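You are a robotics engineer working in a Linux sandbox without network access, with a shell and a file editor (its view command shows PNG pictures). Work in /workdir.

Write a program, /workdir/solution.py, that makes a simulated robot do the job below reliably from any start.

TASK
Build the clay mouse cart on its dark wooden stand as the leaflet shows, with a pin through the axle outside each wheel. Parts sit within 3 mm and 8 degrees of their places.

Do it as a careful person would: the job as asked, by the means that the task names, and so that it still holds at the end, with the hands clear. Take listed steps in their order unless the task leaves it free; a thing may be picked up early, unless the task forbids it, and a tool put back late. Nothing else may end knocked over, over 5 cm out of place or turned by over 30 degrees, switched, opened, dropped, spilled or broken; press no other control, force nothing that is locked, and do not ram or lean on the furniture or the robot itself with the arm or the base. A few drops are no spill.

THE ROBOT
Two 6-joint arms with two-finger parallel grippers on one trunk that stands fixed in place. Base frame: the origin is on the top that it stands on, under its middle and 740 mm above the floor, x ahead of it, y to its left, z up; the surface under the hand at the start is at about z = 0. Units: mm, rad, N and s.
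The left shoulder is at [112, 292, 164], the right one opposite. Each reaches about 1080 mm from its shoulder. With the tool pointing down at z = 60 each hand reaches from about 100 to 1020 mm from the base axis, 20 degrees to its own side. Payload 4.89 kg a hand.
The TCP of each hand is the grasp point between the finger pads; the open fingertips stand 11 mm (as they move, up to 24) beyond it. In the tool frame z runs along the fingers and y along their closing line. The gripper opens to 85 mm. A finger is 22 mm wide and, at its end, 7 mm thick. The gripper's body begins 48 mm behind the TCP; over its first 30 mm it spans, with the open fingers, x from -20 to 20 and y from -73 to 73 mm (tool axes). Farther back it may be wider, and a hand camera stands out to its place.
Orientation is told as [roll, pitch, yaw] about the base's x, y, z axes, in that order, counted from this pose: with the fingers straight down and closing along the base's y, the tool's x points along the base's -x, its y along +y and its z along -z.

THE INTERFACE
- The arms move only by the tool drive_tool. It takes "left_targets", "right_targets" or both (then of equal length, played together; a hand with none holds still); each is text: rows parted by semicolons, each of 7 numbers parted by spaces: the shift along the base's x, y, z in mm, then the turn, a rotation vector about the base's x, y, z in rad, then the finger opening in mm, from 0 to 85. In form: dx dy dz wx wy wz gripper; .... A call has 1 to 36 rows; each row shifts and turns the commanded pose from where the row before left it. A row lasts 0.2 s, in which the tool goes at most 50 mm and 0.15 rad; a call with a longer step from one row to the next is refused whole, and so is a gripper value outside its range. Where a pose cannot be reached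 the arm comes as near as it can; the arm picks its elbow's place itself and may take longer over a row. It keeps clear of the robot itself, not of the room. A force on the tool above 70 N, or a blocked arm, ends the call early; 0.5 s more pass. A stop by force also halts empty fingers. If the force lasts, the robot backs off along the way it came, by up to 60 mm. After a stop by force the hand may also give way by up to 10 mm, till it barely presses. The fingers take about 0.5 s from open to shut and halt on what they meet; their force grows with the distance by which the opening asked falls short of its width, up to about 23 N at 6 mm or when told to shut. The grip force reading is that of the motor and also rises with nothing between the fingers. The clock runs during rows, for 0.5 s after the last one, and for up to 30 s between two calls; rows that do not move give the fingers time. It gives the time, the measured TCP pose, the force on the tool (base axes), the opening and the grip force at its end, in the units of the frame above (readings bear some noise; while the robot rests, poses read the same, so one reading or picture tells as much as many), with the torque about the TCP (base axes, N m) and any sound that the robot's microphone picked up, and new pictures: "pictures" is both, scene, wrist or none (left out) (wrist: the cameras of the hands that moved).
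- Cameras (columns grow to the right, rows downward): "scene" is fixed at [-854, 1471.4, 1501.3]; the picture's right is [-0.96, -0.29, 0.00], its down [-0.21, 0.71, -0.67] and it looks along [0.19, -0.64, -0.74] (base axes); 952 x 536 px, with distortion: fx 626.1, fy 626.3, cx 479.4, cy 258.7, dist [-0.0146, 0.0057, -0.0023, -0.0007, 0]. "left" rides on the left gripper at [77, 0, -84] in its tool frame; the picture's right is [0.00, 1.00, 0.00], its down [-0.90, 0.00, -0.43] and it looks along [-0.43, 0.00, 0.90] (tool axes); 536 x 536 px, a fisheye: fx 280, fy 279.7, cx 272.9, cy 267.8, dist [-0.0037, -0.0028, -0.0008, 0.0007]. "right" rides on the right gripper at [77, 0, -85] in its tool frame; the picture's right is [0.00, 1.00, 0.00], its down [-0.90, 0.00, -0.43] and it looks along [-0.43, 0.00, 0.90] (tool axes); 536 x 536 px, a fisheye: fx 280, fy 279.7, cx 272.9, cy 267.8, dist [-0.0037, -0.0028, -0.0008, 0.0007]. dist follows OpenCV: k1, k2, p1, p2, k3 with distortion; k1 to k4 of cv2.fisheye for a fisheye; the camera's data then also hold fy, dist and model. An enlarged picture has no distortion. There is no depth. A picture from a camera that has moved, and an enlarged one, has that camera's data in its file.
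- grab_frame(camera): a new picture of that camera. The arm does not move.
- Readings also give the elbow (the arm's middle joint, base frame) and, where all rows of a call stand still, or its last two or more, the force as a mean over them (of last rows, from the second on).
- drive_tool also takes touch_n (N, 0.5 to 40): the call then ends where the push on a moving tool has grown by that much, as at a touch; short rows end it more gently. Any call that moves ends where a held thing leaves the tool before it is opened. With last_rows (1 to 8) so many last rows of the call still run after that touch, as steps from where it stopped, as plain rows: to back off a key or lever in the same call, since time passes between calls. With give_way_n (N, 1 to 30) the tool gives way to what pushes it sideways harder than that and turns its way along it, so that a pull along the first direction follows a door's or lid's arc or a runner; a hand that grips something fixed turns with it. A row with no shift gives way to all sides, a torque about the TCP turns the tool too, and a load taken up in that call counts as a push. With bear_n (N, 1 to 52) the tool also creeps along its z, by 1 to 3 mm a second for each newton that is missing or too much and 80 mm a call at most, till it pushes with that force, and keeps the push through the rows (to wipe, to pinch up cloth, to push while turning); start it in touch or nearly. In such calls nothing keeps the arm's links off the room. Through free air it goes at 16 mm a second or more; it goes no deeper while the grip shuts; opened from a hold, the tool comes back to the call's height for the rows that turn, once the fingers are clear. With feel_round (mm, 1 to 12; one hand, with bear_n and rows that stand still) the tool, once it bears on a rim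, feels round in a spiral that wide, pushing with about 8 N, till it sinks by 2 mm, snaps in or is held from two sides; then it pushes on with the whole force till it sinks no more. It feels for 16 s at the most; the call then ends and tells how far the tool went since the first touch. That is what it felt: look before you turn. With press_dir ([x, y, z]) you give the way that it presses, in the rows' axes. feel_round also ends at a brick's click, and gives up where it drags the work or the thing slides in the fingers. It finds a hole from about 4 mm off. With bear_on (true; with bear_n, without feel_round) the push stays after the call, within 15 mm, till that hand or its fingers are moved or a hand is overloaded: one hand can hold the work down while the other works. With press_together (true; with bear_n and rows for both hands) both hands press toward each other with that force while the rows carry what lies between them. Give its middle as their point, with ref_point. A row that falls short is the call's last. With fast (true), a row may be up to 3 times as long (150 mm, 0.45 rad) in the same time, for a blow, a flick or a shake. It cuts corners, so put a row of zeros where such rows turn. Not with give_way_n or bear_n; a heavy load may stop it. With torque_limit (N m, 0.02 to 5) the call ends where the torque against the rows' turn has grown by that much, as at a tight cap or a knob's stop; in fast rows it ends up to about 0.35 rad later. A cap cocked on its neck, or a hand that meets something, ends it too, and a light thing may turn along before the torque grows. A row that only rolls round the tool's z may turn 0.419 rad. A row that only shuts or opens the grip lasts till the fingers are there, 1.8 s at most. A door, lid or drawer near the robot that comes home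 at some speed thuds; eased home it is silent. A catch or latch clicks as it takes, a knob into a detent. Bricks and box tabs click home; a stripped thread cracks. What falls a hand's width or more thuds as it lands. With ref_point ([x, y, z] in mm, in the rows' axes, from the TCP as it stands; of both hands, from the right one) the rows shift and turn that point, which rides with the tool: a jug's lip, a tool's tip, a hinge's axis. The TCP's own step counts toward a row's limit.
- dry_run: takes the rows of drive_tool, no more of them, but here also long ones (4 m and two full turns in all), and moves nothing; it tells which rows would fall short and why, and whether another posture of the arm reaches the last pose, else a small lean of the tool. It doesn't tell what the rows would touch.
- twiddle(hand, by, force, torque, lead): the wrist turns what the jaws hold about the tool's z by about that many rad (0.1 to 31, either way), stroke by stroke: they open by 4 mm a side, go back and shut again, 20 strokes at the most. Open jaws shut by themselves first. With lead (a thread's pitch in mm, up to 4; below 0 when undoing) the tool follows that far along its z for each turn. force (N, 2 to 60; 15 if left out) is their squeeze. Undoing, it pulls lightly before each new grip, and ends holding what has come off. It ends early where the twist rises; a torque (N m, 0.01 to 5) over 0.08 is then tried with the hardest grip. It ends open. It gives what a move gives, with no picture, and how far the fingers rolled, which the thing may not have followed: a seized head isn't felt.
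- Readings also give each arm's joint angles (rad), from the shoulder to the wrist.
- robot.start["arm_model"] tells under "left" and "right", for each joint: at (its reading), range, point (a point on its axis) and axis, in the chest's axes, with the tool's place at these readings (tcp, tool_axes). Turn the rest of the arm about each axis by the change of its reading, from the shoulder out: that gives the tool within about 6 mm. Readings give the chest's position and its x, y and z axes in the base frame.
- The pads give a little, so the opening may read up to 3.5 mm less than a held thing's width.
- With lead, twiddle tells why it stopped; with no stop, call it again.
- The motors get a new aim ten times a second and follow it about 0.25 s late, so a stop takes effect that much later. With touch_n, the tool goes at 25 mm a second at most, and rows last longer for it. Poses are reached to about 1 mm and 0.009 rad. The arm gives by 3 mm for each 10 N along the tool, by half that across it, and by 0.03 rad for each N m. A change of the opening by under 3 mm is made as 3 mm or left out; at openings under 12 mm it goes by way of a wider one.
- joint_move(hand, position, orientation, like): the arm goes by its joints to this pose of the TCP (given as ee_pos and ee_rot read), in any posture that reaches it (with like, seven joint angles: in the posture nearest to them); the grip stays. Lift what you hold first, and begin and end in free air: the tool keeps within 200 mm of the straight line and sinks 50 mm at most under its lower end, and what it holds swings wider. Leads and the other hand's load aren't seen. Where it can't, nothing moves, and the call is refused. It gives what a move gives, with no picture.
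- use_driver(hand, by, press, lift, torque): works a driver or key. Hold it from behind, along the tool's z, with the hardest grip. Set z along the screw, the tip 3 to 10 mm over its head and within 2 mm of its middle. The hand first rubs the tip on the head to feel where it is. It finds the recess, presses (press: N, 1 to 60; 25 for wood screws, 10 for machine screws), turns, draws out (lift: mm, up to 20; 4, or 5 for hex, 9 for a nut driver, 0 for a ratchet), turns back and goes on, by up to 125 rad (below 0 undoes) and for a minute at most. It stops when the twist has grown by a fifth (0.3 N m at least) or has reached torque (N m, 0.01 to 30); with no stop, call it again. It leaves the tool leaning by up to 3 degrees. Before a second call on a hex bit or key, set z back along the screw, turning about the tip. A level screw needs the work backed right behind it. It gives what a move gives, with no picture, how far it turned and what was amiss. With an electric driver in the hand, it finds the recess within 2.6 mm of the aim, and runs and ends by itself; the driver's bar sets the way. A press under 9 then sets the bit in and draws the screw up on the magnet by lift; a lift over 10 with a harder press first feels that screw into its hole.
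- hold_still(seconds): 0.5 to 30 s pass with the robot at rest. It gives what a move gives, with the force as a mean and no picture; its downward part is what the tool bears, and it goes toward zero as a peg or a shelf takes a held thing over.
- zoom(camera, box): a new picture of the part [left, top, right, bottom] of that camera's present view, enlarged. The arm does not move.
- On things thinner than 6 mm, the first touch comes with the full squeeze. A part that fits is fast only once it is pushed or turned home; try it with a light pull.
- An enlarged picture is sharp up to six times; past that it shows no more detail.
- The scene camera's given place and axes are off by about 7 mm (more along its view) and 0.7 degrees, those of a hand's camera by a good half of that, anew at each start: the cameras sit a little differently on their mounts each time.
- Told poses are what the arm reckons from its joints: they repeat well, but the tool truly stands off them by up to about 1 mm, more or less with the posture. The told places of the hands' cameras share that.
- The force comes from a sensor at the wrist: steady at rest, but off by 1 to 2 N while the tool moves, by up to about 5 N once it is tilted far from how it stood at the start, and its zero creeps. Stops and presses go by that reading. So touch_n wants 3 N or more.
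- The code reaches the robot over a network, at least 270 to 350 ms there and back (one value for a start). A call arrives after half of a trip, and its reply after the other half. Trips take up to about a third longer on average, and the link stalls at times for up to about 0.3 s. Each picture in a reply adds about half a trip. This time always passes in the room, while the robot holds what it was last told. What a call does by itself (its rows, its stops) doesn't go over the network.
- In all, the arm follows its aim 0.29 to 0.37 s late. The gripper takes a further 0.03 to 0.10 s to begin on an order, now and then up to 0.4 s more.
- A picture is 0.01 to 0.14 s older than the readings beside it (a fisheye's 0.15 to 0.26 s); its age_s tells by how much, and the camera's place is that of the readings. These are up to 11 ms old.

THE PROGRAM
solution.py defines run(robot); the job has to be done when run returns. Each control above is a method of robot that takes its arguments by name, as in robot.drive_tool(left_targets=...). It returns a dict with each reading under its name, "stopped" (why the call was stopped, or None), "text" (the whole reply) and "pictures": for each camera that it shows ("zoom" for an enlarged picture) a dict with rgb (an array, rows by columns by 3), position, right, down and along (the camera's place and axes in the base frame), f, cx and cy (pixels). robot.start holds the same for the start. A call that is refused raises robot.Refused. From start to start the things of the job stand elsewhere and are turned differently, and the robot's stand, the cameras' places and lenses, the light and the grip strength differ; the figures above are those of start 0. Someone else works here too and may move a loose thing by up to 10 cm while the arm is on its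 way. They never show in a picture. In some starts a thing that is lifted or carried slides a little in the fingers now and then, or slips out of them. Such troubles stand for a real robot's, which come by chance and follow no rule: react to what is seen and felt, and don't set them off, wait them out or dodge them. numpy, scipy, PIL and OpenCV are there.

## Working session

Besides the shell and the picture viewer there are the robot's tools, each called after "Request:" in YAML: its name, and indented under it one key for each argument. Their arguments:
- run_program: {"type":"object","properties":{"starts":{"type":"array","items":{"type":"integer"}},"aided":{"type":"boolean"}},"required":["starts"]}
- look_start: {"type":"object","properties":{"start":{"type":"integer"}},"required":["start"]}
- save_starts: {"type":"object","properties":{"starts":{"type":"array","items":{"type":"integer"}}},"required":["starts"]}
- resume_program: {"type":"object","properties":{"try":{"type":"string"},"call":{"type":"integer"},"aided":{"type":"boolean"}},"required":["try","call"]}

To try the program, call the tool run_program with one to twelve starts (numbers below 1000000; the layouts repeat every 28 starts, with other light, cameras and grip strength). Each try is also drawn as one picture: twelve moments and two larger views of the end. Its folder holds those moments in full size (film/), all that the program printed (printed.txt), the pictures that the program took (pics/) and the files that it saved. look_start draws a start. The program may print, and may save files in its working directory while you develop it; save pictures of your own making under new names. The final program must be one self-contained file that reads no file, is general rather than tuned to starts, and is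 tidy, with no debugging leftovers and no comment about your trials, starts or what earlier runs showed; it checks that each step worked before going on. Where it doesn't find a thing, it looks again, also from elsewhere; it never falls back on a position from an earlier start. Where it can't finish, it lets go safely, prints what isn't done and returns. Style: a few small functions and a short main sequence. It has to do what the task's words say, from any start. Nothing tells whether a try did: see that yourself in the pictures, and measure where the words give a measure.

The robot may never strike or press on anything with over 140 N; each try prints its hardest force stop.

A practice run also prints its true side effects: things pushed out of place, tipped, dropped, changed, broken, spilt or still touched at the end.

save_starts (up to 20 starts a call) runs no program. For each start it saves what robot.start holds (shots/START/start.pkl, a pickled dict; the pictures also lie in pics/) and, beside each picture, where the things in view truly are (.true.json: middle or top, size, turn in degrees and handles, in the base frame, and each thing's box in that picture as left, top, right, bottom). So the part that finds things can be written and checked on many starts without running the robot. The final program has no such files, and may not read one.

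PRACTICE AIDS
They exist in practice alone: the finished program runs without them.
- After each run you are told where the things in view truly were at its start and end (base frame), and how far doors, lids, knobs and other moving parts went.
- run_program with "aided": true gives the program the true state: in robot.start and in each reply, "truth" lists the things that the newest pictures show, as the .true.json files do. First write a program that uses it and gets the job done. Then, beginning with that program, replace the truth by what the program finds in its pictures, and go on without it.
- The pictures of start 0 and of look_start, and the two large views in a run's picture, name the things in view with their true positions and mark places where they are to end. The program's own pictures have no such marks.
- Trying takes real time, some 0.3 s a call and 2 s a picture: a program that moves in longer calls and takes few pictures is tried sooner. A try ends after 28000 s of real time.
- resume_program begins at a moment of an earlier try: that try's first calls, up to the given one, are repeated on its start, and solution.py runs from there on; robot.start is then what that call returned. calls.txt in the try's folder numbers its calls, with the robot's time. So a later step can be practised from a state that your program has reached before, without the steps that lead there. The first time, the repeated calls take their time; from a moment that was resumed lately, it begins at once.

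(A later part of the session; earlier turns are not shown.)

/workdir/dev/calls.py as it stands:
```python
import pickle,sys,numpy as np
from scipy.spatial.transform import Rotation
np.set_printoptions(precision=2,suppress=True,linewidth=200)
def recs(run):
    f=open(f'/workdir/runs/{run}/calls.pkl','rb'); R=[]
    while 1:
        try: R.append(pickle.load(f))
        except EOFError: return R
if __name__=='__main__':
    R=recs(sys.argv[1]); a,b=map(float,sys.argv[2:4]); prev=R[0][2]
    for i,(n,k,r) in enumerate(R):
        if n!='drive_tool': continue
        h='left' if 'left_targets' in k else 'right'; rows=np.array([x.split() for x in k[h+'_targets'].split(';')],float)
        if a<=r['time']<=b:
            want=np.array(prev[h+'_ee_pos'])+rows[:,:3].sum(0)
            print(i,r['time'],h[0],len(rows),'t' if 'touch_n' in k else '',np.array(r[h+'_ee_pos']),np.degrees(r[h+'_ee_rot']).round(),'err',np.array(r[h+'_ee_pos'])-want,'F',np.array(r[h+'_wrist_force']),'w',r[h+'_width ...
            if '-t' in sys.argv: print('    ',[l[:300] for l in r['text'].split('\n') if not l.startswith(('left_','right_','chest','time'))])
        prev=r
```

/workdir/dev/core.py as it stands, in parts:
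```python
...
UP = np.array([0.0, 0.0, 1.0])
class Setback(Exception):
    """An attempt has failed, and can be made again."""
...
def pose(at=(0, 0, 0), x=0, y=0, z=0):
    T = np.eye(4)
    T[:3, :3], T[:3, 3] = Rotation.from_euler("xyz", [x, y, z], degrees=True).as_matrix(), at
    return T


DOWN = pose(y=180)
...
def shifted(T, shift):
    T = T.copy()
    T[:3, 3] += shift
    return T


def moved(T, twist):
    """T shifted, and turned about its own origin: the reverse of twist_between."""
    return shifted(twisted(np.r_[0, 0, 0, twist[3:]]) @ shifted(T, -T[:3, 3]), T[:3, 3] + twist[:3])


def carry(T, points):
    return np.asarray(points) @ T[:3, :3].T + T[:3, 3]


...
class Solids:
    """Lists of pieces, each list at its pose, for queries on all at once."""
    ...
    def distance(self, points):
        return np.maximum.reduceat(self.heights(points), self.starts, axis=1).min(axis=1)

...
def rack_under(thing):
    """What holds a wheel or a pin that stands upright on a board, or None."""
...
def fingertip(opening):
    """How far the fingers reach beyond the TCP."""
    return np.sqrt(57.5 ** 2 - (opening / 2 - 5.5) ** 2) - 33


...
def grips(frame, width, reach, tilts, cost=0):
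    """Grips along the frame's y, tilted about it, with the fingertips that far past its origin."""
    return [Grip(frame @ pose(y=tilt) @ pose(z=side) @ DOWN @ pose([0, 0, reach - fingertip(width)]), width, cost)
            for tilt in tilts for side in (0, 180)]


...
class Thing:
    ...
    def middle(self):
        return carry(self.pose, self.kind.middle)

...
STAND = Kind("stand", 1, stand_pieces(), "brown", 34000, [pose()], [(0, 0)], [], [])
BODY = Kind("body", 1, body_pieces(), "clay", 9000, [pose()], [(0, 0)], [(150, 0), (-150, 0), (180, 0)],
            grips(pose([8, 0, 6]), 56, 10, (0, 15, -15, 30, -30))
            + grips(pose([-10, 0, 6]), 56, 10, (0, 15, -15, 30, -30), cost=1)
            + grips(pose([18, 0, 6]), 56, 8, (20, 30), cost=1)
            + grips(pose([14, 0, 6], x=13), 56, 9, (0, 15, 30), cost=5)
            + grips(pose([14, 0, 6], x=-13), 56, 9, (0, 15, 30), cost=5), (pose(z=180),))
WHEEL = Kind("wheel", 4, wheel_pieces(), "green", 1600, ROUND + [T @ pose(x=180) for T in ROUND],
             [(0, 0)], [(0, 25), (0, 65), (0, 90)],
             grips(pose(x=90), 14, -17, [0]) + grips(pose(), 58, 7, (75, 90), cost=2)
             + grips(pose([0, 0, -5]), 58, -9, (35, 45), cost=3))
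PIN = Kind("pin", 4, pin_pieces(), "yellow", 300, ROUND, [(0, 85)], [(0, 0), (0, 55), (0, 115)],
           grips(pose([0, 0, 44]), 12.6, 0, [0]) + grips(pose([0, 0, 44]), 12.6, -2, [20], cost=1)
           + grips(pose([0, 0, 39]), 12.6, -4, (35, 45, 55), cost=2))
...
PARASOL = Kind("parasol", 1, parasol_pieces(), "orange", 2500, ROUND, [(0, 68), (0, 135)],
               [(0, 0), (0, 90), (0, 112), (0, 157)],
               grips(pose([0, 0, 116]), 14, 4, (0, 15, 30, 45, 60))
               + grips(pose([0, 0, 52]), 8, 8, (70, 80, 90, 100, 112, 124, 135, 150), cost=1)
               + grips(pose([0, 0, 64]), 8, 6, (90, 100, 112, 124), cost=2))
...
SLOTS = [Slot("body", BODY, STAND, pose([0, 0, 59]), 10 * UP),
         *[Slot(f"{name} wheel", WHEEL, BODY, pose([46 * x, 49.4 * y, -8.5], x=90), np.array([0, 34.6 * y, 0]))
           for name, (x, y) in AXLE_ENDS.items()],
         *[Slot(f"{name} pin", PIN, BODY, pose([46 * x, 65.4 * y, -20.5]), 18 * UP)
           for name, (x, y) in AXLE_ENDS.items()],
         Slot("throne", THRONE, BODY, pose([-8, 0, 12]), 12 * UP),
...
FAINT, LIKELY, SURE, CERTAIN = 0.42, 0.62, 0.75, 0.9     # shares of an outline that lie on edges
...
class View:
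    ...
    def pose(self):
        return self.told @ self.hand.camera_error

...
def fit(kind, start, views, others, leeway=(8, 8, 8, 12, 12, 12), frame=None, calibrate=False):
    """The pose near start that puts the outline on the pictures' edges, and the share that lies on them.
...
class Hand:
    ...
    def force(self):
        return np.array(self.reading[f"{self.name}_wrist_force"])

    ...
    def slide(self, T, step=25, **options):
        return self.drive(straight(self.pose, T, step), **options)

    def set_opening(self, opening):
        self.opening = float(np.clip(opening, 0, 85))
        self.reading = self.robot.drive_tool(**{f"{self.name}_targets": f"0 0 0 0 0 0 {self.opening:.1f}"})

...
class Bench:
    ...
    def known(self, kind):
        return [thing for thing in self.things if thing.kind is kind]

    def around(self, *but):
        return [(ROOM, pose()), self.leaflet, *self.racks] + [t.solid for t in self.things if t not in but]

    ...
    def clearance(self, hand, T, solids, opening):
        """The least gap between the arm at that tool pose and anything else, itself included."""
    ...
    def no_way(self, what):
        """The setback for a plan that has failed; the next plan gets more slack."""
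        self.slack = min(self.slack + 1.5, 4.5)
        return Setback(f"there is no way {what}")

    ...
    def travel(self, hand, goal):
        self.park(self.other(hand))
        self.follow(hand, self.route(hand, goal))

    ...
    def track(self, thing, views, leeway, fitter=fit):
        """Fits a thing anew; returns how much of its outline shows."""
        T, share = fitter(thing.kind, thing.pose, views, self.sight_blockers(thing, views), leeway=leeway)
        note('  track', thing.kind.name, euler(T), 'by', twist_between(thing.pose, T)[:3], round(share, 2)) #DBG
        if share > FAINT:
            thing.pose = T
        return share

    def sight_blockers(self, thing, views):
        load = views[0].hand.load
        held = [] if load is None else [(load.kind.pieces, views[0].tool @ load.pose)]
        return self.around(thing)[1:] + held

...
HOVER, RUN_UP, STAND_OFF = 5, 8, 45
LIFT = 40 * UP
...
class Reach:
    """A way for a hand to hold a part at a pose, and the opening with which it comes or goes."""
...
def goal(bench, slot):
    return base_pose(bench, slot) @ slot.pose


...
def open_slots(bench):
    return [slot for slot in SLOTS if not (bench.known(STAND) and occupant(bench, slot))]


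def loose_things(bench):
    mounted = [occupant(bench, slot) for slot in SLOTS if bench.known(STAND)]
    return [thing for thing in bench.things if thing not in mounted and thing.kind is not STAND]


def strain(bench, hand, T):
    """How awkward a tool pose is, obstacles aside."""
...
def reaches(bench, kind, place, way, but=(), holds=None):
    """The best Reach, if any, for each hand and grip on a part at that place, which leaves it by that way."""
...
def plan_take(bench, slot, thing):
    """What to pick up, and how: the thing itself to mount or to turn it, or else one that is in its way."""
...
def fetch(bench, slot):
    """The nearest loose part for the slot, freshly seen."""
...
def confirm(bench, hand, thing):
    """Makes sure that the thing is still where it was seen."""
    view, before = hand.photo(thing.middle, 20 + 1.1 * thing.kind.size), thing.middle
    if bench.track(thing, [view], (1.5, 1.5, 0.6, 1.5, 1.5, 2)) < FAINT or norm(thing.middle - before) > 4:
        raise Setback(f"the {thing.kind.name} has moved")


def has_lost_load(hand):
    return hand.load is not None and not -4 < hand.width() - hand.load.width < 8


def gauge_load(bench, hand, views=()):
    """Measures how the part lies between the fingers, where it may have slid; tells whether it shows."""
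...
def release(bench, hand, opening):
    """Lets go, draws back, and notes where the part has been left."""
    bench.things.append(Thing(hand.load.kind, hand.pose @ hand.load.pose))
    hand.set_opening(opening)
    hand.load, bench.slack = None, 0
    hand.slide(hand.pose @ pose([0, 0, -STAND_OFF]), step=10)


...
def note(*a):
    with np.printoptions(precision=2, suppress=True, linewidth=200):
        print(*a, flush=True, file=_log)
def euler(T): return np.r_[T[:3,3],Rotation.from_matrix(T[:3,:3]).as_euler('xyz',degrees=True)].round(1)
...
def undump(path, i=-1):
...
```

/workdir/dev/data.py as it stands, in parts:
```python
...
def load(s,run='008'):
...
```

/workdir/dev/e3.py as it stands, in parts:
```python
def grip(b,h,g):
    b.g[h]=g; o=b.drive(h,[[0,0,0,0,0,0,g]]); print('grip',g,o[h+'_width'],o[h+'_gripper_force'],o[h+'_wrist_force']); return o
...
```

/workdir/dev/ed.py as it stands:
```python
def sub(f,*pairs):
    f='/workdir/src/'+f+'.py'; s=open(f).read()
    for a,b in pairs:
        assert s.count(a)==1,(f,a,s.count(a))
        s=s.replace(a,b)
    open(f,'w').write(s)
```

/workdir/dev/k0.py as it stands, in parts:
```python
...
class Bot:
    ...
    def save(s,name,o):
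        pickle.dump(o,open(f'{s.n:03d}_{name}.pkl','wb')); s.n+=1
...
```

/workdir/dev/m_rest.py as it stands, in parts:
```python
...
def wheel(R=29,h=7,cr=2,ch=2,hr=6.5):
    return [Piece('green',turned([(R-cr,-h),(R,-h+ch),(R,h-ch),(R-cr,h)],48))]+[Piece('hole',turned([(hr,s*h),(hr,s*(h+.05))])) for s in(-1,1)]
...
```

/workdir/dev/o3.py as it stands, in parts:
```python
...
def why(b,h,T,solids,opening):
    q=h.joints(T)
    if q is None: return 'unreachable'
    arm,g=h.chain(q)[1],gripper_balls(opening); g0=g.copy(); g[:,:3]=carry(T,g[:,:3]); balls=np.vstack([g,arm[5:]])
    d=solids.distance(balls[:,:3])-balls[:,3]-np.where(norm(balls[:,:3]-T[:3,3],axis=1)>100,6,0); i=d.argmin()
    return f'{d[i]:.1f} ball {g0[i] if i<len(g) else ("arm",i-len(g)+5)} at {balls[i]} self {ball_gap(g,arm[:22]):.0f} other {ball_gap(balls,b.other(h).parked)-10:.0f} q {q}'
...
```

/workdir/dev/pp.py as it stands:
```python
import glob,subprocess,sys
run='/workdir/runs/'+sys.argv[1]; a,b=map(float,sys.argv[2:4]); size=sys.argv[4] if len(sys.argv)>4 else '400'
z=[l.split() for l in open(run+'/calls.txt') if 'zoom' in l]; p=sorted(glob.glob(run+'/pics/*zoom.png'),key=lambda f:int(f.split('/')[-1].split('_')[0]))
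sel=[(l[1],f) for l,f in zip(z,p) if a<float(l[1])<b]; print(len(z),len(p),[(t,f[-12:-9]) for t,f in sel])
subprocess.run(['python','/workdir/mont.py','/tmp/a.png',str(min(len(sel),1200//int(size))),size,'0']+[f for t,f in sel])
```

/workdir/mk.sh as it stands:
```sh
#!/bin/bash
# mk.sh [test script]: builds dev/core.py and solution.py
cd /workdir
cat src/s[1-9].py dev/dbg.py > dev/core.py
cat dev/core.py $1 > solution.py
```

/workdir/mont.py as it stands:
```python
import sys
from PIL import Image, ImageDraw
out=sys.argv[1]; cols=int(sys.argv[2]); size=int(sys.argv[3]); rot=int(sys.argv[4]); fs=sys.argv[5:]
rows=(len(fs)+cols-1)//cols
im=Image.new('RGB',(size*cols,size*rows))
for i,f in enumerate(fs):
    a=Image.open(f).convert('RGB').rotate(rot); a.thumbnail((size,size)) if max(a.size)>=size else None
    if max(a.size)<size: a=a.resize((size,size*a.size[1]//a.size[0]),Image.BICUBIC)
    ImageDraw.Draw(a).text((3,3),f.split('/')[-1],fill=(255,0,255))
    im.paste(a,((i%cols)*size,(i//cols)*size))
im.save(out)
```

```bash
cd /workdir/dev; export OMP_NUM_THREADS=1 OPENBLAS_NUM_THREADS=1; python calls.py 013_start57 272 325 | cut -c1-190; python pp.py 013_start57 262 320 330
```

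```text
111 273.8 l 5  [422.9  89.6 173.6] [-12.   9.  -2.] err [ 0.11 -0.18 -0.55] F [-0.3 -1.1 -0.8] w 85.2  
113 279.3 l 1  [423.   89.5 173.6] [-12.   9.  -2.] err [ 0.1 -0.1  0. ] F [-0.6 -1.7 -1. ] w 33.9  
114 281.3 l 5  [406.2  19.4 162.2] [-10.  33.  -5.] err [-0.83  0.38  1.01] F [-0.5 -0.4 -0.6] w 34.5  
115 284.5 l 3 t [407.3  18.9 110.6] [-10.  33.  -6.] err [ 0.57 -0.33 -0.59] F [-0.3 -0.7 -0.9] w 33.9  
117 288.1 l 11 t [381.   14.2  74. ] [-10.  33.  -6.] err [0.18 0.8  0.08] F [-0.5 -0.6 -0.6] w 33.9  
119 290.0 l 1  [381.2  14.   74.1] [-10.  33.  -6.] err [ 0.2 -0.2  0.1] F [-0.4 -2.3  0.3] w 14.1  
120 292.9 l 10  [381.3  14.5 113.2] [-10.  33.  -5.] err [ 0.1  0.5 -0.9] F [-0.5 -0.4 -8.4] w 14.4  
122 296.7 l 10  [360.2  55.2 209.2] [-4.  3.  1.] err [-0.11  0.06  0.8 ] F [-1.1 -1.4 -4.8] w 14.4  
123 300.9 l 4 t [360.5  54.4 132.6] [-2.  0.  2.] err [-0.1  -0.89 -0.6 ] F [-0.4  0.  -0.7] w 14.4  
125 306.9 l 20  [400.  619.9 330. ] [0. 0. 0.] err [0.11 0.14 0.08] F [ 0.3 -0.4 -0.6] w 14.1  
126 310.5 r 13  [299.4 106.7 230.5] [ 6. -2.  0.] err [-0.28  0.45 -0.41] F [-0.4 -0.8 -0.4] w 85.2  
128 313.0 r 5  [448.9 107.3 208.6] [ 6. 19.  2.] err [ 0.51 -0.25  0.13] F [-0.1  0.8 -0.6] w 85.2  
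130 316.0 r 8  [356.  192.4 229.5] [ -8.   0. -46.] err [-0.24  0.27  0.26] F [ 0.6 -0.6 -0.9] w 85.2  
106 106 [('269.2', '134'), ('271.6', '137'), ('274.1', '139'), ('284.8', '143'), ('288.5', '146'), ('293.3', '149'), ('301.2', '152'), ('310.8', '156'), ('313.3', '158'), ('316.3', '160')]
```

View /tmp/a.png

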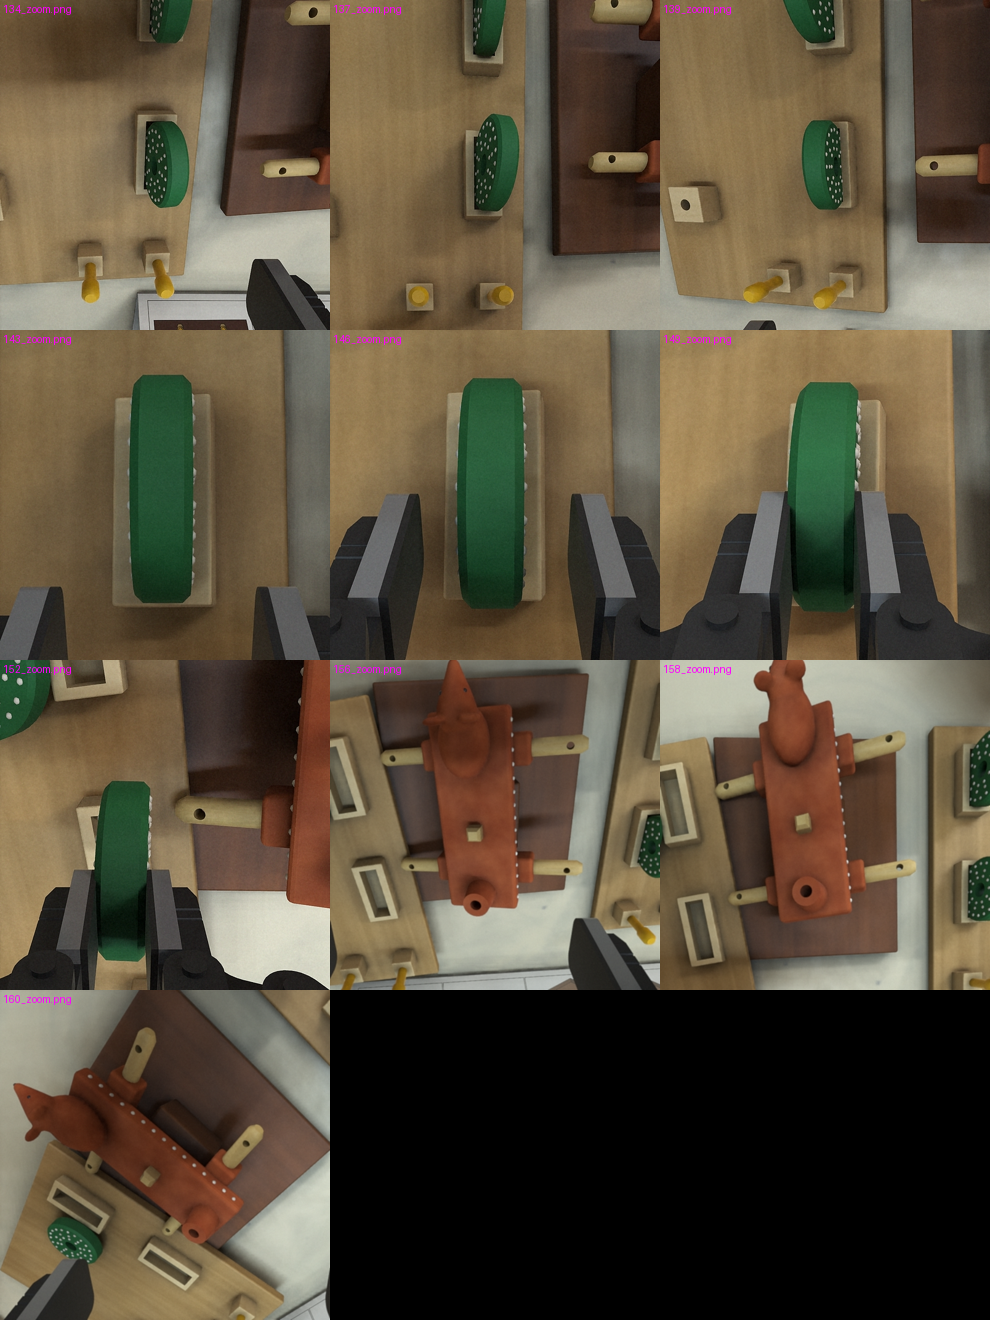

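```bash
cd /workdir/dev; export OMP_NUM_THREADS=1 OPENBLAS_NUM_THREADS=1; python calls.py 013_start54 525 548 | cut -c1-150; grep -n -B7 -A12 STOPPED ../runs/013_start54/log.txt | cut -c1-140 | grep -v 'track [wsb]'; tail -8 ../runs/013_start54/log.txt | cut -c1-140; python pp.py 013_start54 868 900 400
```

```text
258 528.3 l 20  [448.  -50.5 176.9] [   1.    0. -147.] err [0.91 0.3  0.08] F [-0.5  0.   0.5] w 32.4  
259 531.5 l 3 t [447.  -51.  126.8] [   1.    0. -147.] err [-0.34 -0.01  0.09] F [-0.8 -0.1  0.8] w 32.4  
261 535.2 l 11 t [447.7 -49.9  81.8] [   1.   -0. -147.] err [-0.72  0.49  0.09] F [-0.3 -0.1  0.6] w 32.4  
263 537.1 l 1  [447.8 -50.   81.9] [   1.   -0. -147.] err [ 0.1 -0.1  0.1] F [-0.2 -0.5  0.9] w 12.7  
264 540.1 l 10  [447.8 -49.8 121.2] [   1.   -0. -147.] err [ 0.   0.2 -0.7] F [-1.2 -0.8  0.1] w 12.7  
266 544.5 l 35  [405.7 -13.3 226.6] [  1.  -1. -82.] err [117.31 -97.    21.64] F [-1.1 -0.3  0.2] w 0.0 stopped in row 13 
267 548.0 l 12  [422.  260.6 185.4] [ 6. -2.  0.] err [-0.15 -0.23  0.28] F [-0.1 -0.3  0.1] w 0.0  
305-pick pin left [ 447.8  -51.5   81.7    0.9    0.1 -146.8] 12.6 32.6 517.3
306-  track pin [448.9 -52.1  13.3  -0.8  -0.3  18.2] by [0.33 0.26 0.02] 0.95
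307-  track pin [448.9 -51.9  13.3  -0.2  -0.1  18.2] by [ 0.09  0.19 -0.  ] 0.94
308-  width 12.7 [-0.2 -0.5  0.9]
309-  load [-0.1  0.  -0.  -0.1  0.2  0. ] 0.97 12.7
310-  load [ 0.4  0.  -0.7 -0.3 -0.2  0. ] 0.91 12.7
311-mount front left pin [288.1  82.6 108.9  -0.1  -0.2  92.4] 32.6 1.4 540.1
312:STOPPED stopped in row 13 (left hand): the held thing left the tool; the commanded pose is now the measured one 544.5
313-SETBACK the left hand did not get through [0, ('None', 27.9), ('stopped in row 13 (left hand): the held thing left the tool;', 544.5)]
314-  track pin [429.4 301.8  12.9   0.4   0.1 -92.4] by [0.01 0.03 0.43] 0.89
315-  track pin [433.4 356.1  13.4   0.6  -1.  -55.6] by [ 0.78 -0.1   0.56] 0.86
316-plan front left pin [429.4 301.8  12.9   0.4   0.1 -92.4] 20 20 2.6
317-pick pin left [428.8 301.7  81.4  -0.4   0.1 117.6] 12.6 32.6 555.7
318-  track pin [428.8 301.7  12.9  -0.   -0.1 -92.5] by [-0.55 -0.12 -0.02] 0.87
319-  track pin [429.1 301.6  12.8  -0.1   0.2 -92.5] by [ 0.35 -0.14 -0.06] 0.77
320-  width 12.7 [-0.9 -0.3  0.3]
321-  load [ 0.1  0.2 -0.  -0.6 -0.  -0. ] 0.7 12.7
322-  load [-5.1  0.3  5.5 -0.6  3.7 -0.1] 0.53 12.7
323-mount front left pin [288.7  83.2 108.6  -0.7   0.5  62.4] 32.6 1.8 577.5
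324-  load [ 0.6  0.1  0.  -0.3  0.1  0. ] 0.93 12.7
SETBACK there is no way to take the pin [9, ('None', 27.9), ('None', 853.2)]
  track wheel [379.8 102.   51.3  17.9  89.6 110.4] by [-0.    0.18  0.1 ] 0.86
  track pin [381.2  86.4  40.5  -3.    0.1  94.6] by [ 0.11  0.86 -0.16] 0.92
  track pin [347.   53.9   2.5  51.1  82.7  49.9] by [0.07 0.11 0.27] 0.94
plan front right pin [347.   53.9   2.5  51.1  82.7  49.9] 0 20 inf
  aside pin 0 False
SETBACK there is no way to take the pin [10, ('None', 27.9), ('None', 871.4)]
END ['front right pin', 'throne', 'parasol']
171 171 [('871.7', '482')]
```

View /tmp/a.png

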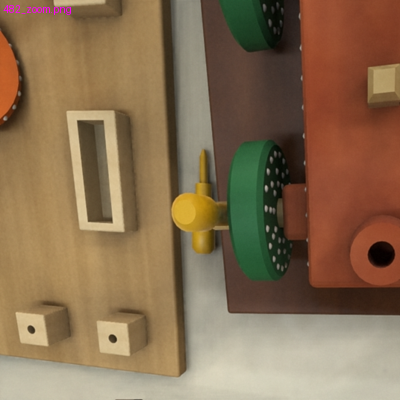

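```bash
cd /workdir; for f in runs/0*/log.txt; do grep -E -B14 'left the tool; the|slipped out' $f | grep -E '^(pick|mount|aside)|left the tool; the|slipped out' | cut -c1-22 | tr '\n' '|' | sed "s#^#$(dirname $f | xargs basename) #; s#\$#\n#" | cut -c1-200; done | grep '|'; ls -d runs/0*/ | wc -l
cd dev; cat > o10.py <<'E'
import pickle,glob,re,numpy as np,collections
S=collections.defaultdict(list)
for d in sorted(glob.glob('../runs/01[123]*')):
    rec=[];f=open(d+'/calls.pkl','rb')
    while 1:
        try: rec.append(pickle.load(f))
        except EOFError: break
    dr=[(k,r) for n,k,r in rec if n=='drive_tool']
    kinds=[l.split()[1] for l in open(d+'/log.txt') if l.startswith('pick ') or l.startswith('  width')]
    kinds=[a for a,b in zip(kinds,kinds[1:]) if not a[0].isdigit() and a[0]!='-' and (b[0].isdigit() or b[0]=='-')]
    idx=[i for i,(k,r) in enumerate(dr) if any(v=='0 0 0 0 0 0 0.0' for v in k.values())]
    for kind,i in zip(kinds,idx):
        h=list(dr[i][0])[0].split('_')[0]
        if ';' not in dr[i+1][0][h+'_targets']: continue
        F=lambda j:np.array(dr[j][1][h+'_wrist_force'])
        S[kind].append((F(i+1)-F(i-2),d[8:]))
for k,v in S.items():
    z=np.array([a[2] for a,_ in v]); l=np.array([np.hypot(*a[:2]) for a,_ in v]); o=np.argsort(z)
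    print(k,len(z),'z pct',np.percentile(z,[5,50,95]).round(1),'lowest',[(round(float(z[i]),1),v[i][1]) for i in o[:4]],'lateral max',np.sort(l)[-3:].round(1))
E
python o10.py
```

```text
010_start3 pick throne right [ 52|mount throne [397.7 11|STOPPED stopped in row|
011_start2 aside True 0 [ 462.5 -|pick parasol right [ 5|STOPPED stopped in row|
012_start38 pick parasol left [ 63|mount parasol [419.8 1|STOPPED stopped in row|
012_start54 pick parasol left [ 20|STOPPED stopped in row|
013_start54 pick pin left [ 447.8 |mount front left pin [|STOPPED stopped in row|
013_start57 pick wheel left [369.7|mount rear left wheel |STOPPED stopped in row|pick wheel left [302.9|mount rear left wheel |aside True 10 [ 540.  |STOPPED stopped in row|
72
body 35 z pct [-5.5 -4.8 -4.4] lowest [(-5.7, '011_start9'), (-5.7, '012_start43'), (-5.4, '011_start6'), (-5.3, '013_start71')] lateral max [0.8 0.8 1.1]
wheel 136 z pct [-2.  -1.4 -0.7] lowest [(-7.5, '013_start57'), (-2.7, '011_start14'), (-2.3, '012_start43'), (-2.2, '013_start35')] lateral max [1.2 1.2 1.5]
pin 132 z pct [-1.4 -0.7  0. ] lowest [(-1.9, '011_start14'), (-1.8, '011_start6'), (-1.8, '012_start31'), (-1.8, '013_start37')] lateral max [1.2 1.4 1.4]
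throne 33 z pct [-2.2 -1.7 -1.1] lowest [(-2.7, '012_start41'), (-2.3, '012_start43'), (-2.2, '013_start35'), (-2.2, '012_start38')] lateral max [0.9 1.2 1.3]
parasol 54 z pct [-1.8 -1.1 -0.2] lowest [(-2.3, '011_start14'), (-2.0, '012_start31'), (-1.9, '011_start1'), (-1.8, '011_start14')] lateral max [0.9 0.9 1.2]
```

```bash
cd /workdir; grep -E '^(plan|pick|mount|aside|SETBACK)' runs/013_start21/log.txt | tail -22 | cut -c1-150; for s in 69 78; do grep -B5 'body has moved' runs/013_start$s/log.txt | cut -c1-130; done; grep -h elsewhere runs/013*/log.txt | tr '\n' ' '; echo; grep -h rival runs/013*/log.txt | awk '$4>$3-0.03' | sort | uniq -c | tr -s ' \n' ' ' | cut -c1-1500
```

```text
mount throne [415.  111.7 127.6  -0.   19.2 -93.2] 28 3.9 735.3
plan parasol [ 345.8 -297.6   90.6  165.7   42.7  131.8] 30 27 11.9
pick parasol left [ 390.9 -308.    61.7   45.   -45.4  152.4] 8 28 778.1
SETBACK there is no way for the left hand [0, ('None', 810.5), ('None', 808.4)]
plan parasol [ 345.4 -297.8   90.   165.9   42.9  132.3] 32 27 14.5
pick parasol right [ 385.9 -310.2   66.7   23.2  -25.6  164.6] 8 28 819.5
aside True 1 [ 367.5 -290.     2.6   65.    27.6 -102.2] [ 330.5 -285.8   34.5  -18.9   41.8   -7.5] 863.2
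plan parasol [ 372.1 -290.     2.8   66.1   29.8 -102.2] 35 27 4.1
pick parasol left [ 254.8 -287.2   61.8   13.2   23.4 -169.8] 14 34 808.4
SETBACK there is no way for the left hand [2, ('None', 930.6), ('None', 928.0)]
plan parasol [ 372.  -289.7    3.    66.5   28.5 -101.4] 33 27 5.0
pick parasol left [ 259.1 -281.7   61.7   27.5    6.  -165.4] 14 34 928.0
SETBACK there is no way for the left hand [3, ('None', 954.5), ('None', 951.8)]
plan parasol [ 371.8 -289.7    2.9   63.6   37.5 -106.4] 28 27 6.8
pick parasol left [ 254.8 -289.3   62.5    4.6   24.2 -176.2] 14 34 951.8
SETBACK there is no way for the left hand [4, ('None', 978.2), ('None', 975.5)]
plan parasol [ 371.8 -289.8    2.8   63.3   37.9 -106.8] 28 27 7.1
pick parasol left [ 254.  -282.4   60.2   33.2   17.3 -155.2] 14 34 975.5
SETBACK there is no way for the left hand [5, ('None', 1002.0), ('None', 999.3)]
plan parasol [ 371.8 -289.9    2.8   63.3   37.8 -106.9] 28 27 7.1
pick parasol right [ 321.4 -278.4   32.7   45.3   -7.1 -164.7] 8 20 1015.4
mount parasol [441.2  99.9 131.6   0.2 -69.4  71.8] 16 3.9 1042.0
mount parasol [ 359.4  145.8  137.3  -37.3   89.8 -128.9] 28 5.6 806.7
  load [ 0.3  0.1  0.2 -0.1  0.6  0.1] 0.92 7.6
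  load [0.3 0.1 0.9 0.1 1.4 0.2] 0.88 7.6
  track body [300.3 167.   60.6   0.1  -0.  178.2] by [0. 0. 0.] 0
  elsewhere 0 0
SETBACK the body has moved [0, ('None', 26.8), ('None', 814.3)]
--
mount parasol [371.5 181.1 137.5  26.   89.6  84.4] 28 5.6 820.8
  load [-0.   0.1  0.1 -0.1  0.4 -0. ] 0.82 7.6
  load [ 0.4  0.1  0.7 -0.   1.5  0.1] 0.85 7.6
  track body [301.4 166.4  61.1  -0.1  -0.1 178.2] by [ 0.27  0.   -0.02] 0.58
  elsewhere 0.58 0.81
SETBACK the body has moved [1, ('None', 839.6), ('None', 844.1)]
mount parasol [434.7 183.6 125.6 -44.1  89.6  29.6] 20 6.1 842.0
  load [-0.1  0.1 -0.  -0.  -0.1 -0.1] 0.92 7.6
  load [-0.2  0.2 -0.2 -0.1 -0.3 -0.2] 0.87 7.6
  track body [369.1 168.5  61.    0.    0.2 178.7] by [-1.14 -1.19  0.  ] 0.57
  elsewhere 0.57 0.8
SETBACK the body has moved [0, ('None', 802.2), ('None', 850.2)]
  elsewhere 0.57 0.66   elsewhere 0.6 0.94   elsewhere 0 0   elsewhere 0.58 0.81   elsewhere 0.47 0.4   elsewhere 0.57 0.8   elsewhere 0.61 0.67 
 1 rival body 0.42 0.41 1 rival body 0.42 0.44 1 rival body 0.45 0.47 1 rival body 0.66 0.88 1 rival body 0.67 0.86 1 rival body 0.68 0.86 1 rival body 0.68 0.88 1 rival body 0.69 0.87 1 rival body 0.7 0.87 1 rival body 0.7 0.88 2 rival body 0.73 0.88 3 rival body 0.73 0.89 1 rival body 0.73 0.9 1 rival body 0.74 0.89 1 rival body 0.75 0.89 1 rival throne 0.45 0.57 1 rival throne 0.45 0.62 1 rival throne 0.45 0.71 1 rival throne 0.46 0.49 1 rival throne 0.46 0.53 1 rival throne 0.46 0.63 1 rival throne 0.57 0.59 1 rival throne 0.57 0.6 1 rival throne 0.57 0.73 1 rival throne 0.57 0.82 2 rival throne 0.57 0.98 1 rival throne 0.58 0.63 1 rival throne 0.62 0.62 1 rival throne 0.62 0.64 1 rival throne 0.62 0.67 1 rival throne 0.62 0.85 1 rival throne 0.62 0.93 1 rival throne 0.62 0.99 1 rival throne 0.64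 0.73 1 rival throne 0.64 0.98 1 rival throne 0.68 0.67 1 rival throne 0.68 0.97 1 rival throne 0.7 0.69 1 rival throne 0.7 0.79 1 rival throne 0.73 0.85 1 rival throne 0.73 0.91 1 rival throne 0.74 0.85 1 rival throne 0.74 0.91 1 rival throne 0.74 0.97 2 rival throne 0.84 0.82 
```

```bash
cd /workdir/dev; export OMP_NUM_THREADS=1 OPENBLAS_NUM_THREADS=1; python pp.py 013_start69 812 816 330; cp /tmp/a.png /tmp/a1.png;  python pp.py 013_start69 842 846 330; cp /tmp/a.png /tmp/a2.png; python pp.py 013_start78 848 852 330; python - <<'E'
from PIL import Image
ims=[Image.open(p).convert('RGB') for p in ('/tmp/a1.png','/tmp/a2.png','/tmp/a.png')]
W=Image.new('RGB',(max(i.width for i in ims),sum(i.height for i in ims))); y=0
for i in ims: W.paste(i,(0,y)); y+=i.height
W.save('/tmp/b.png')
E
tail -32 ../runs/013_start69/log.txt | grep -E 'track (body|para)|miss|mount' | cut -c1-110
```

```text
191 191 [('814.6', '455'), ('815.1', '456')]
191 191 [('844.5', '466'), ('845.0', '467')]
185 185 [('850.5', '467'), ('851.0', '468')]
  track body [301.1 166.3  61.3  -0.   -0.1 178.2] by [-0.09 -0.12  0.01] 0.93
  miss [23.73  0.78] [ 0.8 -0.7 -2.5] None
  track body [301.2 166.2  61.3  -0.   -0.1 178.2] by [-0.01 -0.3   0.02] 0.92
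  miss [24.5   0.33] [ 0.4 -0.5 -2.3] None
  track body [301.4 166.1  61.3  -0.   -0.1 178.1] by [ 0.17 -0.33  0.02] 0.65
  miss [15.06  0.53] [ 0.7 -0.9 -2.3] None
  track body [300.9 165.9  61.3   0.   -0.1 178.4] by [-0.3  -0.54  0.04] 0.47
  miss [-0.3   0.66] [ 0.6 -0.3 -2.5] None
  track body [300.2 166.9  60.2  -0.   -0.3 178.2] by [-0.73  1.   -1.08] 0.81
  track parasol [ 360.   166.2   73.2    1.     3.  -108.4] by [-0.83  1.34 -0.63] 0.92
```

View /tmp/b.png

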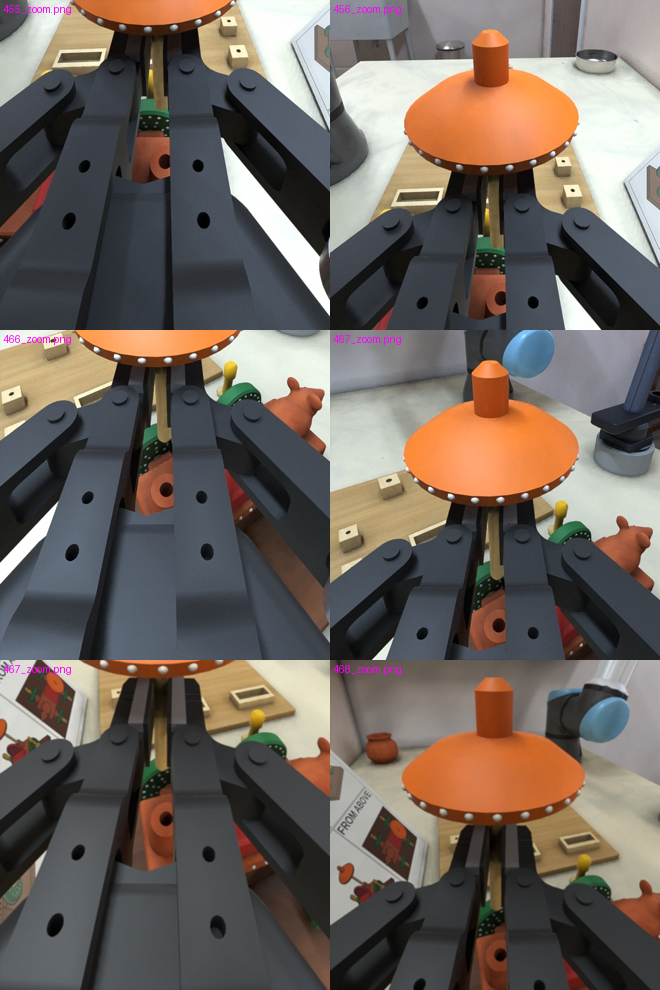

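```bash
cd /workdir/dev; export OMP_NUM_THREADS=1 OPENBLAS_NUM_THREADS=1; cat > e6.py <<'E'
from ed import sub
sub('s1',
("""    area: float         # of its silhouette, roughly
""","""    area: float         # of its silhouette, roughly
    weight: float       # in N
"""),
('"brown", 34000, ','"brown", 34000, 9, '),('"clay", 9000, ','"clay", 9000, 4.5, '),('"green", 1600, ','"green", 1600, 1, '),
('"yellow", 300, ','"yellow", 300, 0.3, '),('"red", 2800, [pose()], [(0, 0), (0, -90), (90, 0), (-90, 0)],\n              [','"red", 2800, 1.4, [pose()], [(0, 0), (0, -90), (90, 0), (-90, 0)],\n              ['),
('"orange", 2500, ','"orange", 2500, 0.7, '),
("""(35, 45, 55), cost=2))""","""(35, 45, 55), cost=2)
           + grips(pose([0, 0, 44]), 12.6, 3, (85, 115), cost=8))"""))
sub('s5',
("""        return Reach(cost + 3 / gap + 3 / room + 3 * hidden, hand, grip, T, opening) if room > 1 else None
""","""        roofed = bench.clearance(hand, shifted(tool, 3.5 * LIFT), others, grip.width) < 1
        return Reach(cost + 3 / gap + 3 / room + 3 * hidden + 5 * roofed, hand, grip, T, opening) if room > 1 else None
"""),
("""    if hold:
        return thing, takes[hold]
    raise bench.no_way(f"to take the {thing.kind.name}")
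""",'''    return hold and (thing, takes[hold])


def plan_drag(bench, thing):
    """A hand, its pose with the shut fingertips on the thing, and a shift to where that can be taken; or None."""
    points, parts = thing.points, np.linspace(0, 1, 13)
    solids = Solids(bench.around(thing) + [(bench.boards, pose())])
    top = points[points[:, 2] > points[:, 2].max() - 1.5].mean(axis=0)

    def trouble(shift):
        gaps = [solids.distance(points + 3 * UP + shift * part).min() for part in parts]
        free = min(gaps) > min(gaps[0], 0) - 2
        takes = reaches(bench, thing.kind, shifted(thing.pose, shift), LIFT, [thing]) if free else {}
        return min((take.cost + take.grip.cost for take in takes.values()), default=np.inf) + norm(shift) / 40

    def room(hand, T, shift):
        path = [T @ pose([0, 0, -STAND_OFF])] + [shifted(T, shift * part) for part in parts]
        return min(10, *(bench.clearance(hand, U, solids, 0) for U in path))

    heading = goal(bench, SLOTS[0])[:3, 0] * [1, 1, 0]
    shifts = [length * carry(pose(z=z), heading) for z in range(0, 360, 15) for length in (40, 80, 120, 170)]
    presses = [pose(top, z=lean) @ pose(y=tilt, z=0) @ pose(z=z) @ DOWN @ pose([0, 0, -fingertip(0)])
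               for tilt, lean in [(0, 0), *product((15, 35), range(0, 360, 45))] for z in range(0, 360, 45)]
    for cost, shift in sorted(((trouble(shift), shift) for shift in shifts), key=lambda pair: pair[0])[:8]:
        for hand, T in sorted(product(bench.hands, presses), key=lambda press: strain(bench, *press)):
            if cost < np.inf and room(hand, T, shift) > 3 + bench.slack:
                return hand, T, shift
'''.replace("pose(y=tilt, z=0)","pose(y=tilt)")))
sub('s6',
("""def pick(bench, thing, take):""",'''def set_upright(hand, wheel):
    """Turns a wheel that is askew in its rack, where it would jam."""
    axis = wheel.pose[:3, 2]
    pivot = pose(wheel.middle - 22 * UP)
    hand.slide(moved(pivot, np.r_[0, 0, 0, np.cross(axis, axis * [1, 1, 0])]) @ inv(pivot) @ hand.pose)


def lift(bench, hand, way, idle_force, opening):
    """Takes the part off in two steps; puts it back if more than its own weight hangs on the hand."""
    start, kind = hand.pose, hand.load.kind
    for part in (0.25, 1):
        arrived = hand.slide(shifted(start, part * way), step=4)
        note('  weight', hand.force() - idle_force + kind.weight * UP) #DBG
        if not arrived or norm(hand.force() - idle_force + kind.weight * UP) > 3:
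            if not has_lost_load(hand):
                hand.slide(start, step=2)
                release(bench, hand, opening)
            raise Setback(f"the {kind.name} did not come free")


def pick(bench, thing, take):'''),
("""    confirm(bench, hand, thing)
    if not hand.slide(thing.pose""","""    confirm(bench, hand, thing)
    idle_force = hand.force()
    if not hand.slide(thing.pose"""),
("""    if not hand.slide(shifted(hand.pose, way), step=5):
        raise Setback(f"the {thing.kind.name} did not come along")
    gauge_load(bench, hand)
    return hand
""",'''    if thing.kind is WHEEL and rack_under(thing) and abs(thing.pose[2, 2]) > 0.05:
        set_upright(hand, thing)
    lift(bench, hand, way, idle_force, take.opening)
    gauge_load(bench, hand)
    return hand


def drag(bench, thing, hand, press, shift):
    """Slides a thing out of a tight place under the shut fingertips."""
    note('drag', thing.kind.name, hand.name, euler(press @ DOWN), shift, hand.reading.get('time')) #DBG
    bench.tried.append(press)
    bench.slack = 0
    hand.set_opening(0)
    bench.travel(hand, press @ pose([0, 0, -STAND_OFF]))
    hand.slide(press @ pose([0, 0, 4]), step=3, touch_n=3)
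    if norm((press - hand.pose)[:3, 3]) < 6:
        hand.slide(shifted(hand.pose, shift), step=4, bear_n=3, press_dir=[0, 0, -1])
        thing.pose = shifted(thing.pose, (hand.pose - press)[:3, 3] * [1, 1, 0])
    hand.slide(hand.pose @ pose([0, 0, -STAND_OFF]), step=10)


def take_up(bench, slot):
    """Picks up a part for the slot, or one that is in its way; returns the hand."""
    part = fetch(bench, slot)
    if plan := plan_take(bench, slot, part):
        return pick(bench, *plan)
    if bench.slack > 2 and (plan := plan_drag(bench, part)):
        drag(bench, part, *plan)
        raise Setback(f"the {part.kind.name} had to be dragged clear")
    raise bench.no_way(f"to take the {part.kind.name}")
'''),
("hand = pick(bench, *plan_take(bench, slot, fetch(bench, slot)))","hand = take_up(bench, slot)"),
("""        share = self.bench.track(base, [view], (1.5, 1.5, 0.4, 0.4, 0.4, 1))
        if share < LIKELY:
            elsewhere = fit(base.kind, self.seen, [view], self.bench.sight_blockers(base, [view]))[1]
            note('  elsewhere', round(share, 2), round(elsewhere, 2)) #DBG
            if elsewhere > share + 0.15 or share < FAINT and hand.load.tries == 1:
                raise Setback(f"the {base.kind.name} has moved")
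""","""        share = self.bench.track(base, [view], (1.5, 1.5, 0.4, 0.4, 0.4, 1))
        if 0 < share < (0.5 if hand.load.tries == 1 else 0.3):
            raise Setback(f"the {base.kind.name} has moved")
"""))
E
python e6.py; cd ..; ./mk.sh; cd dev; cat > o11.py <<'E'
from o3 import *
import time
b=undump('../runs/013_start54/dumps.pkl',3); pin=[t for t in loose_things(b) if t.kind is PIN][0]; print(euler(pin.pose),[p.points[:,:2].round().tolist() for p in b.boards][0])
for sl in (0,1.5,3):
    b.slack=sl; print(sl,plan_take(b,open_slots(b)[0],pin))
t=time.time(); h,T,s=plan_drag(b,pin); print(time.time()-t,h.name,euler(T@DOWN),s)
b=undump('../runs/013_start21/dumps.pkl',2); b.tried=[]; th,take=plan_take(b,SLOTS[-1],b.known(PARASOL)[0]); print(take.hand.name,take.cost,euler(take.pose@take.grip.pose@DOWN))
E
python o11.py; grep -n -E ' 7[0-4][0-9]\.' ../runs/013_start54/calls.txt | sed -n '1p;$p' | cut -c1-60; grep -m1 'no way' ../runs/013_start54/log.txt
```

```text
[347.1  53.8   2.5  34.7  84.3  33.3] [[475.0, -182.0], [475.0, -182.0], [189.0, -168.0], [189.0, -168.0], [486.0, 35.0], [486.0, 35.0], [199.0, 50.0], [199.0, 50.0]]
    plan front right pin [347.1  53.8   2.5  34.7  84.3  33.3] 0 18 inf
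      aside pin 0 False
0 None
    plan front right pin [347.1  53.8   2.5  34.7  84.3  33.3] 0 18 inf
      aside pin 0 False
1.5 None
    plan front right pin [347.1  53.8   2.5  34.7  84.3  33.3] 0 20 inf
      aside pin 0 False
3 None
348:348 701.8 s drive_tool
371:371 744.3 s zoom
SETBACK there is no way to take the pin [1, ('None', 27.9), ('None', 709.4)]Traceback (most recent call last):
  File "/workdir/dev/o11.py", line 6, in <module>
    t=time.time(); h,T,s=plan_drag(b,pin); print(time.time()-t,h.name,euler(T@DOWN),s)
                   ^^^^^
TypeError: cannot unpack non-iterable NoneType object
```

```bash
cd /workdir/dev; export OMP_NUM_THREADS=1 OPENBLAS_NUM_THREADS=1; cat > o11.py <<'E'
from o3 import *
import time
b=undump('../runs/013_start54/dumps.pkl',3); thing=[t for t in loose_things(b) if t.kind is PIN][0]; b.slack=3; print(euler(b.known(STAND)[0].pose),carry(b.leaflet[1],b.leaflet[0][0].points).round().tolist())
points,parts=thing.points,np.linspace(0,1,13); solids=Solids(b.around(thing)+[(b.boards,pose())]); heading=goal(b,SLOTS[0])[:3,0]*[1,1,0]
for z in range(0,360,15):
  for L in (40,80,120,170):
    shift=L*carry(pose(z=z),heading); gaps=[solids.distance(points+3*UP+shift*p).min() for p in parts]
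    if min(gaps)>min(gaps[0],0)-5:
        tk=reaches(b,PIN,shifted(thing.pose,shift),LIFT,[thing]); print(z,L,shift,round(gaps[0],1),round(min(gaps),1),min((t.cost+t.grip.cost for t in tk.values()),default=None))
top=points[points[:,2]>points[:,2].max()-1.5].mean(axis=0); print(top)
for z in (0,90,180,270):
    T=pose(top,z=z)@DOWN@pose([0,0,-fingertip(0)]); print(z,why(b,b.left,T,solids,0))
E
python o11.py
```

```text
[ 332.   149.4    1.3    0.     0.1 -177.6] [[509.0, -6.0, 0.0], [662.0, -12.0, 265.0], [704.0, -14.0, 0.0], [528.0, 433.0, 0.0], [681.0, 426.0, 265.0], [723.0, 424.0, 0.0]]
0 40 [-39.96  -1.68   0.  ] 2.7 2.7 None
0 80 [-79.93  -3.37   0.  ] 2.7 -1.0 None
0 120 [-119.89   -5.05    0.  ] 2.7 -3.4 None
165 40 [39.04 -8.72  0.  ] 2.7 -0.4 None
180 40 [39.96  1.68  0.  ] 2.7 2.7 7.740454328493369
180 80 [79.93  3.37  0.  ] 2.7 2.7 None
180 120 [119.89   5.05   0.  ] 2.7 -4.5 None
195 40 [38.17 11.97  0.  ] 2.7 -2.3 None
345 40 [-39.04   8.72   0.  ] 2.7 -2.3 None
[395.16  51.9   12.23]
0 -3.1 ball [  5.    37.33 -41.18   9.  ] at [390.16  89.24  77.64   9.  ] self 196 other 153 q [-0.56  0.28  2.13  2.42  1.57  0.56]
90 0.2 ball [ -5.    25.   -27.76   9.  ] at [370.16  56.9   64.23   9.  ] self 196 other 153 q [-0.56  0.28  2.13  2.42  1.57  2.13]
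180 -3.1 ball [ -5.   -37.33 -41.18   9.  ] at [390.16  89.24  77.64   9.  ] self 196 other 153 q [-0.56  0.28  2.13  2.42  1.57 -2.58]
270 0.2 ball [  5.   -25.   -27.76   9.  ] at [370.16  56.9   64.23   9.  ] self 196 other 153 q [-0.56  0.28  2.13  2.42  1.57 -1.01]
```

```bash
cd /workdir/dev; export OMP_NUM_THREADS=1 OPENBLAS_NUM_THREADS=1; cat > o11.py <<'E'
from o3 import *
b=undump('../runs/013_start54/dumps.pkl',3)
p=[[370.16,56.9,64.23]]
for t in b.things: print(t.kind.name,t.middle.round(),Solids([t.solid]).distance(p))
for r in b.racks: print('rack',r[1][:3,3].round(),Solids([r]).distance(p))
t=b.known(BODY)[0]
for pc in BODY.pieces: print(pc.colour,len(pc.planes),Solids([([pc],t.pose)]).distance(p))
E
python o11.py | tr '\n' ';'
```

```text
stand [332. 149.  36.] [47.89];throne [ 275. -109.   37.] [165.6];parasol [302. -52.  58.] [92.54];body [318. 149.  79.] [9.18];wheel [380. 102.  51.] [37.47];wheel [288.  98.  51.] [65.27];wheel [375. 200.  51.] [135.33];wheel [283. 197.  51.] [137.01];pin [380.  86.  68.] [26.33];pin [290.  82.  69.] [78.05];pin [375.  53.   5.] [53.53];pin [375. 217.  69.] [153.48];rack [361.   2.   0.] [41.51];rack [256.   5.   0.] [80.84];rack [340. 312.   0.] [238.96];rack [236. 319.   0.] [239.24];rack [450.   3.   0.] [80.62];rack [448. -52.   0.] [118.73];rack [429. 302.   0.] [238.22];rack [432. 357.   0.] [292.08];clay 26 [66.49];clay 26 [83.72];hole 18 [93.28];wood 10 [89.19];clay 160 [112.52];clay 188 [133.06];clay 160 [146.4];clay 26 [54.39];wood 74 [20.08];hole 16 [9.18];hole 16 [48.86];clay 160 [135.88];clay 26 [88.63];wood 74 [75.58];hole 16 [34.35];hole 16 [48.86];
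```

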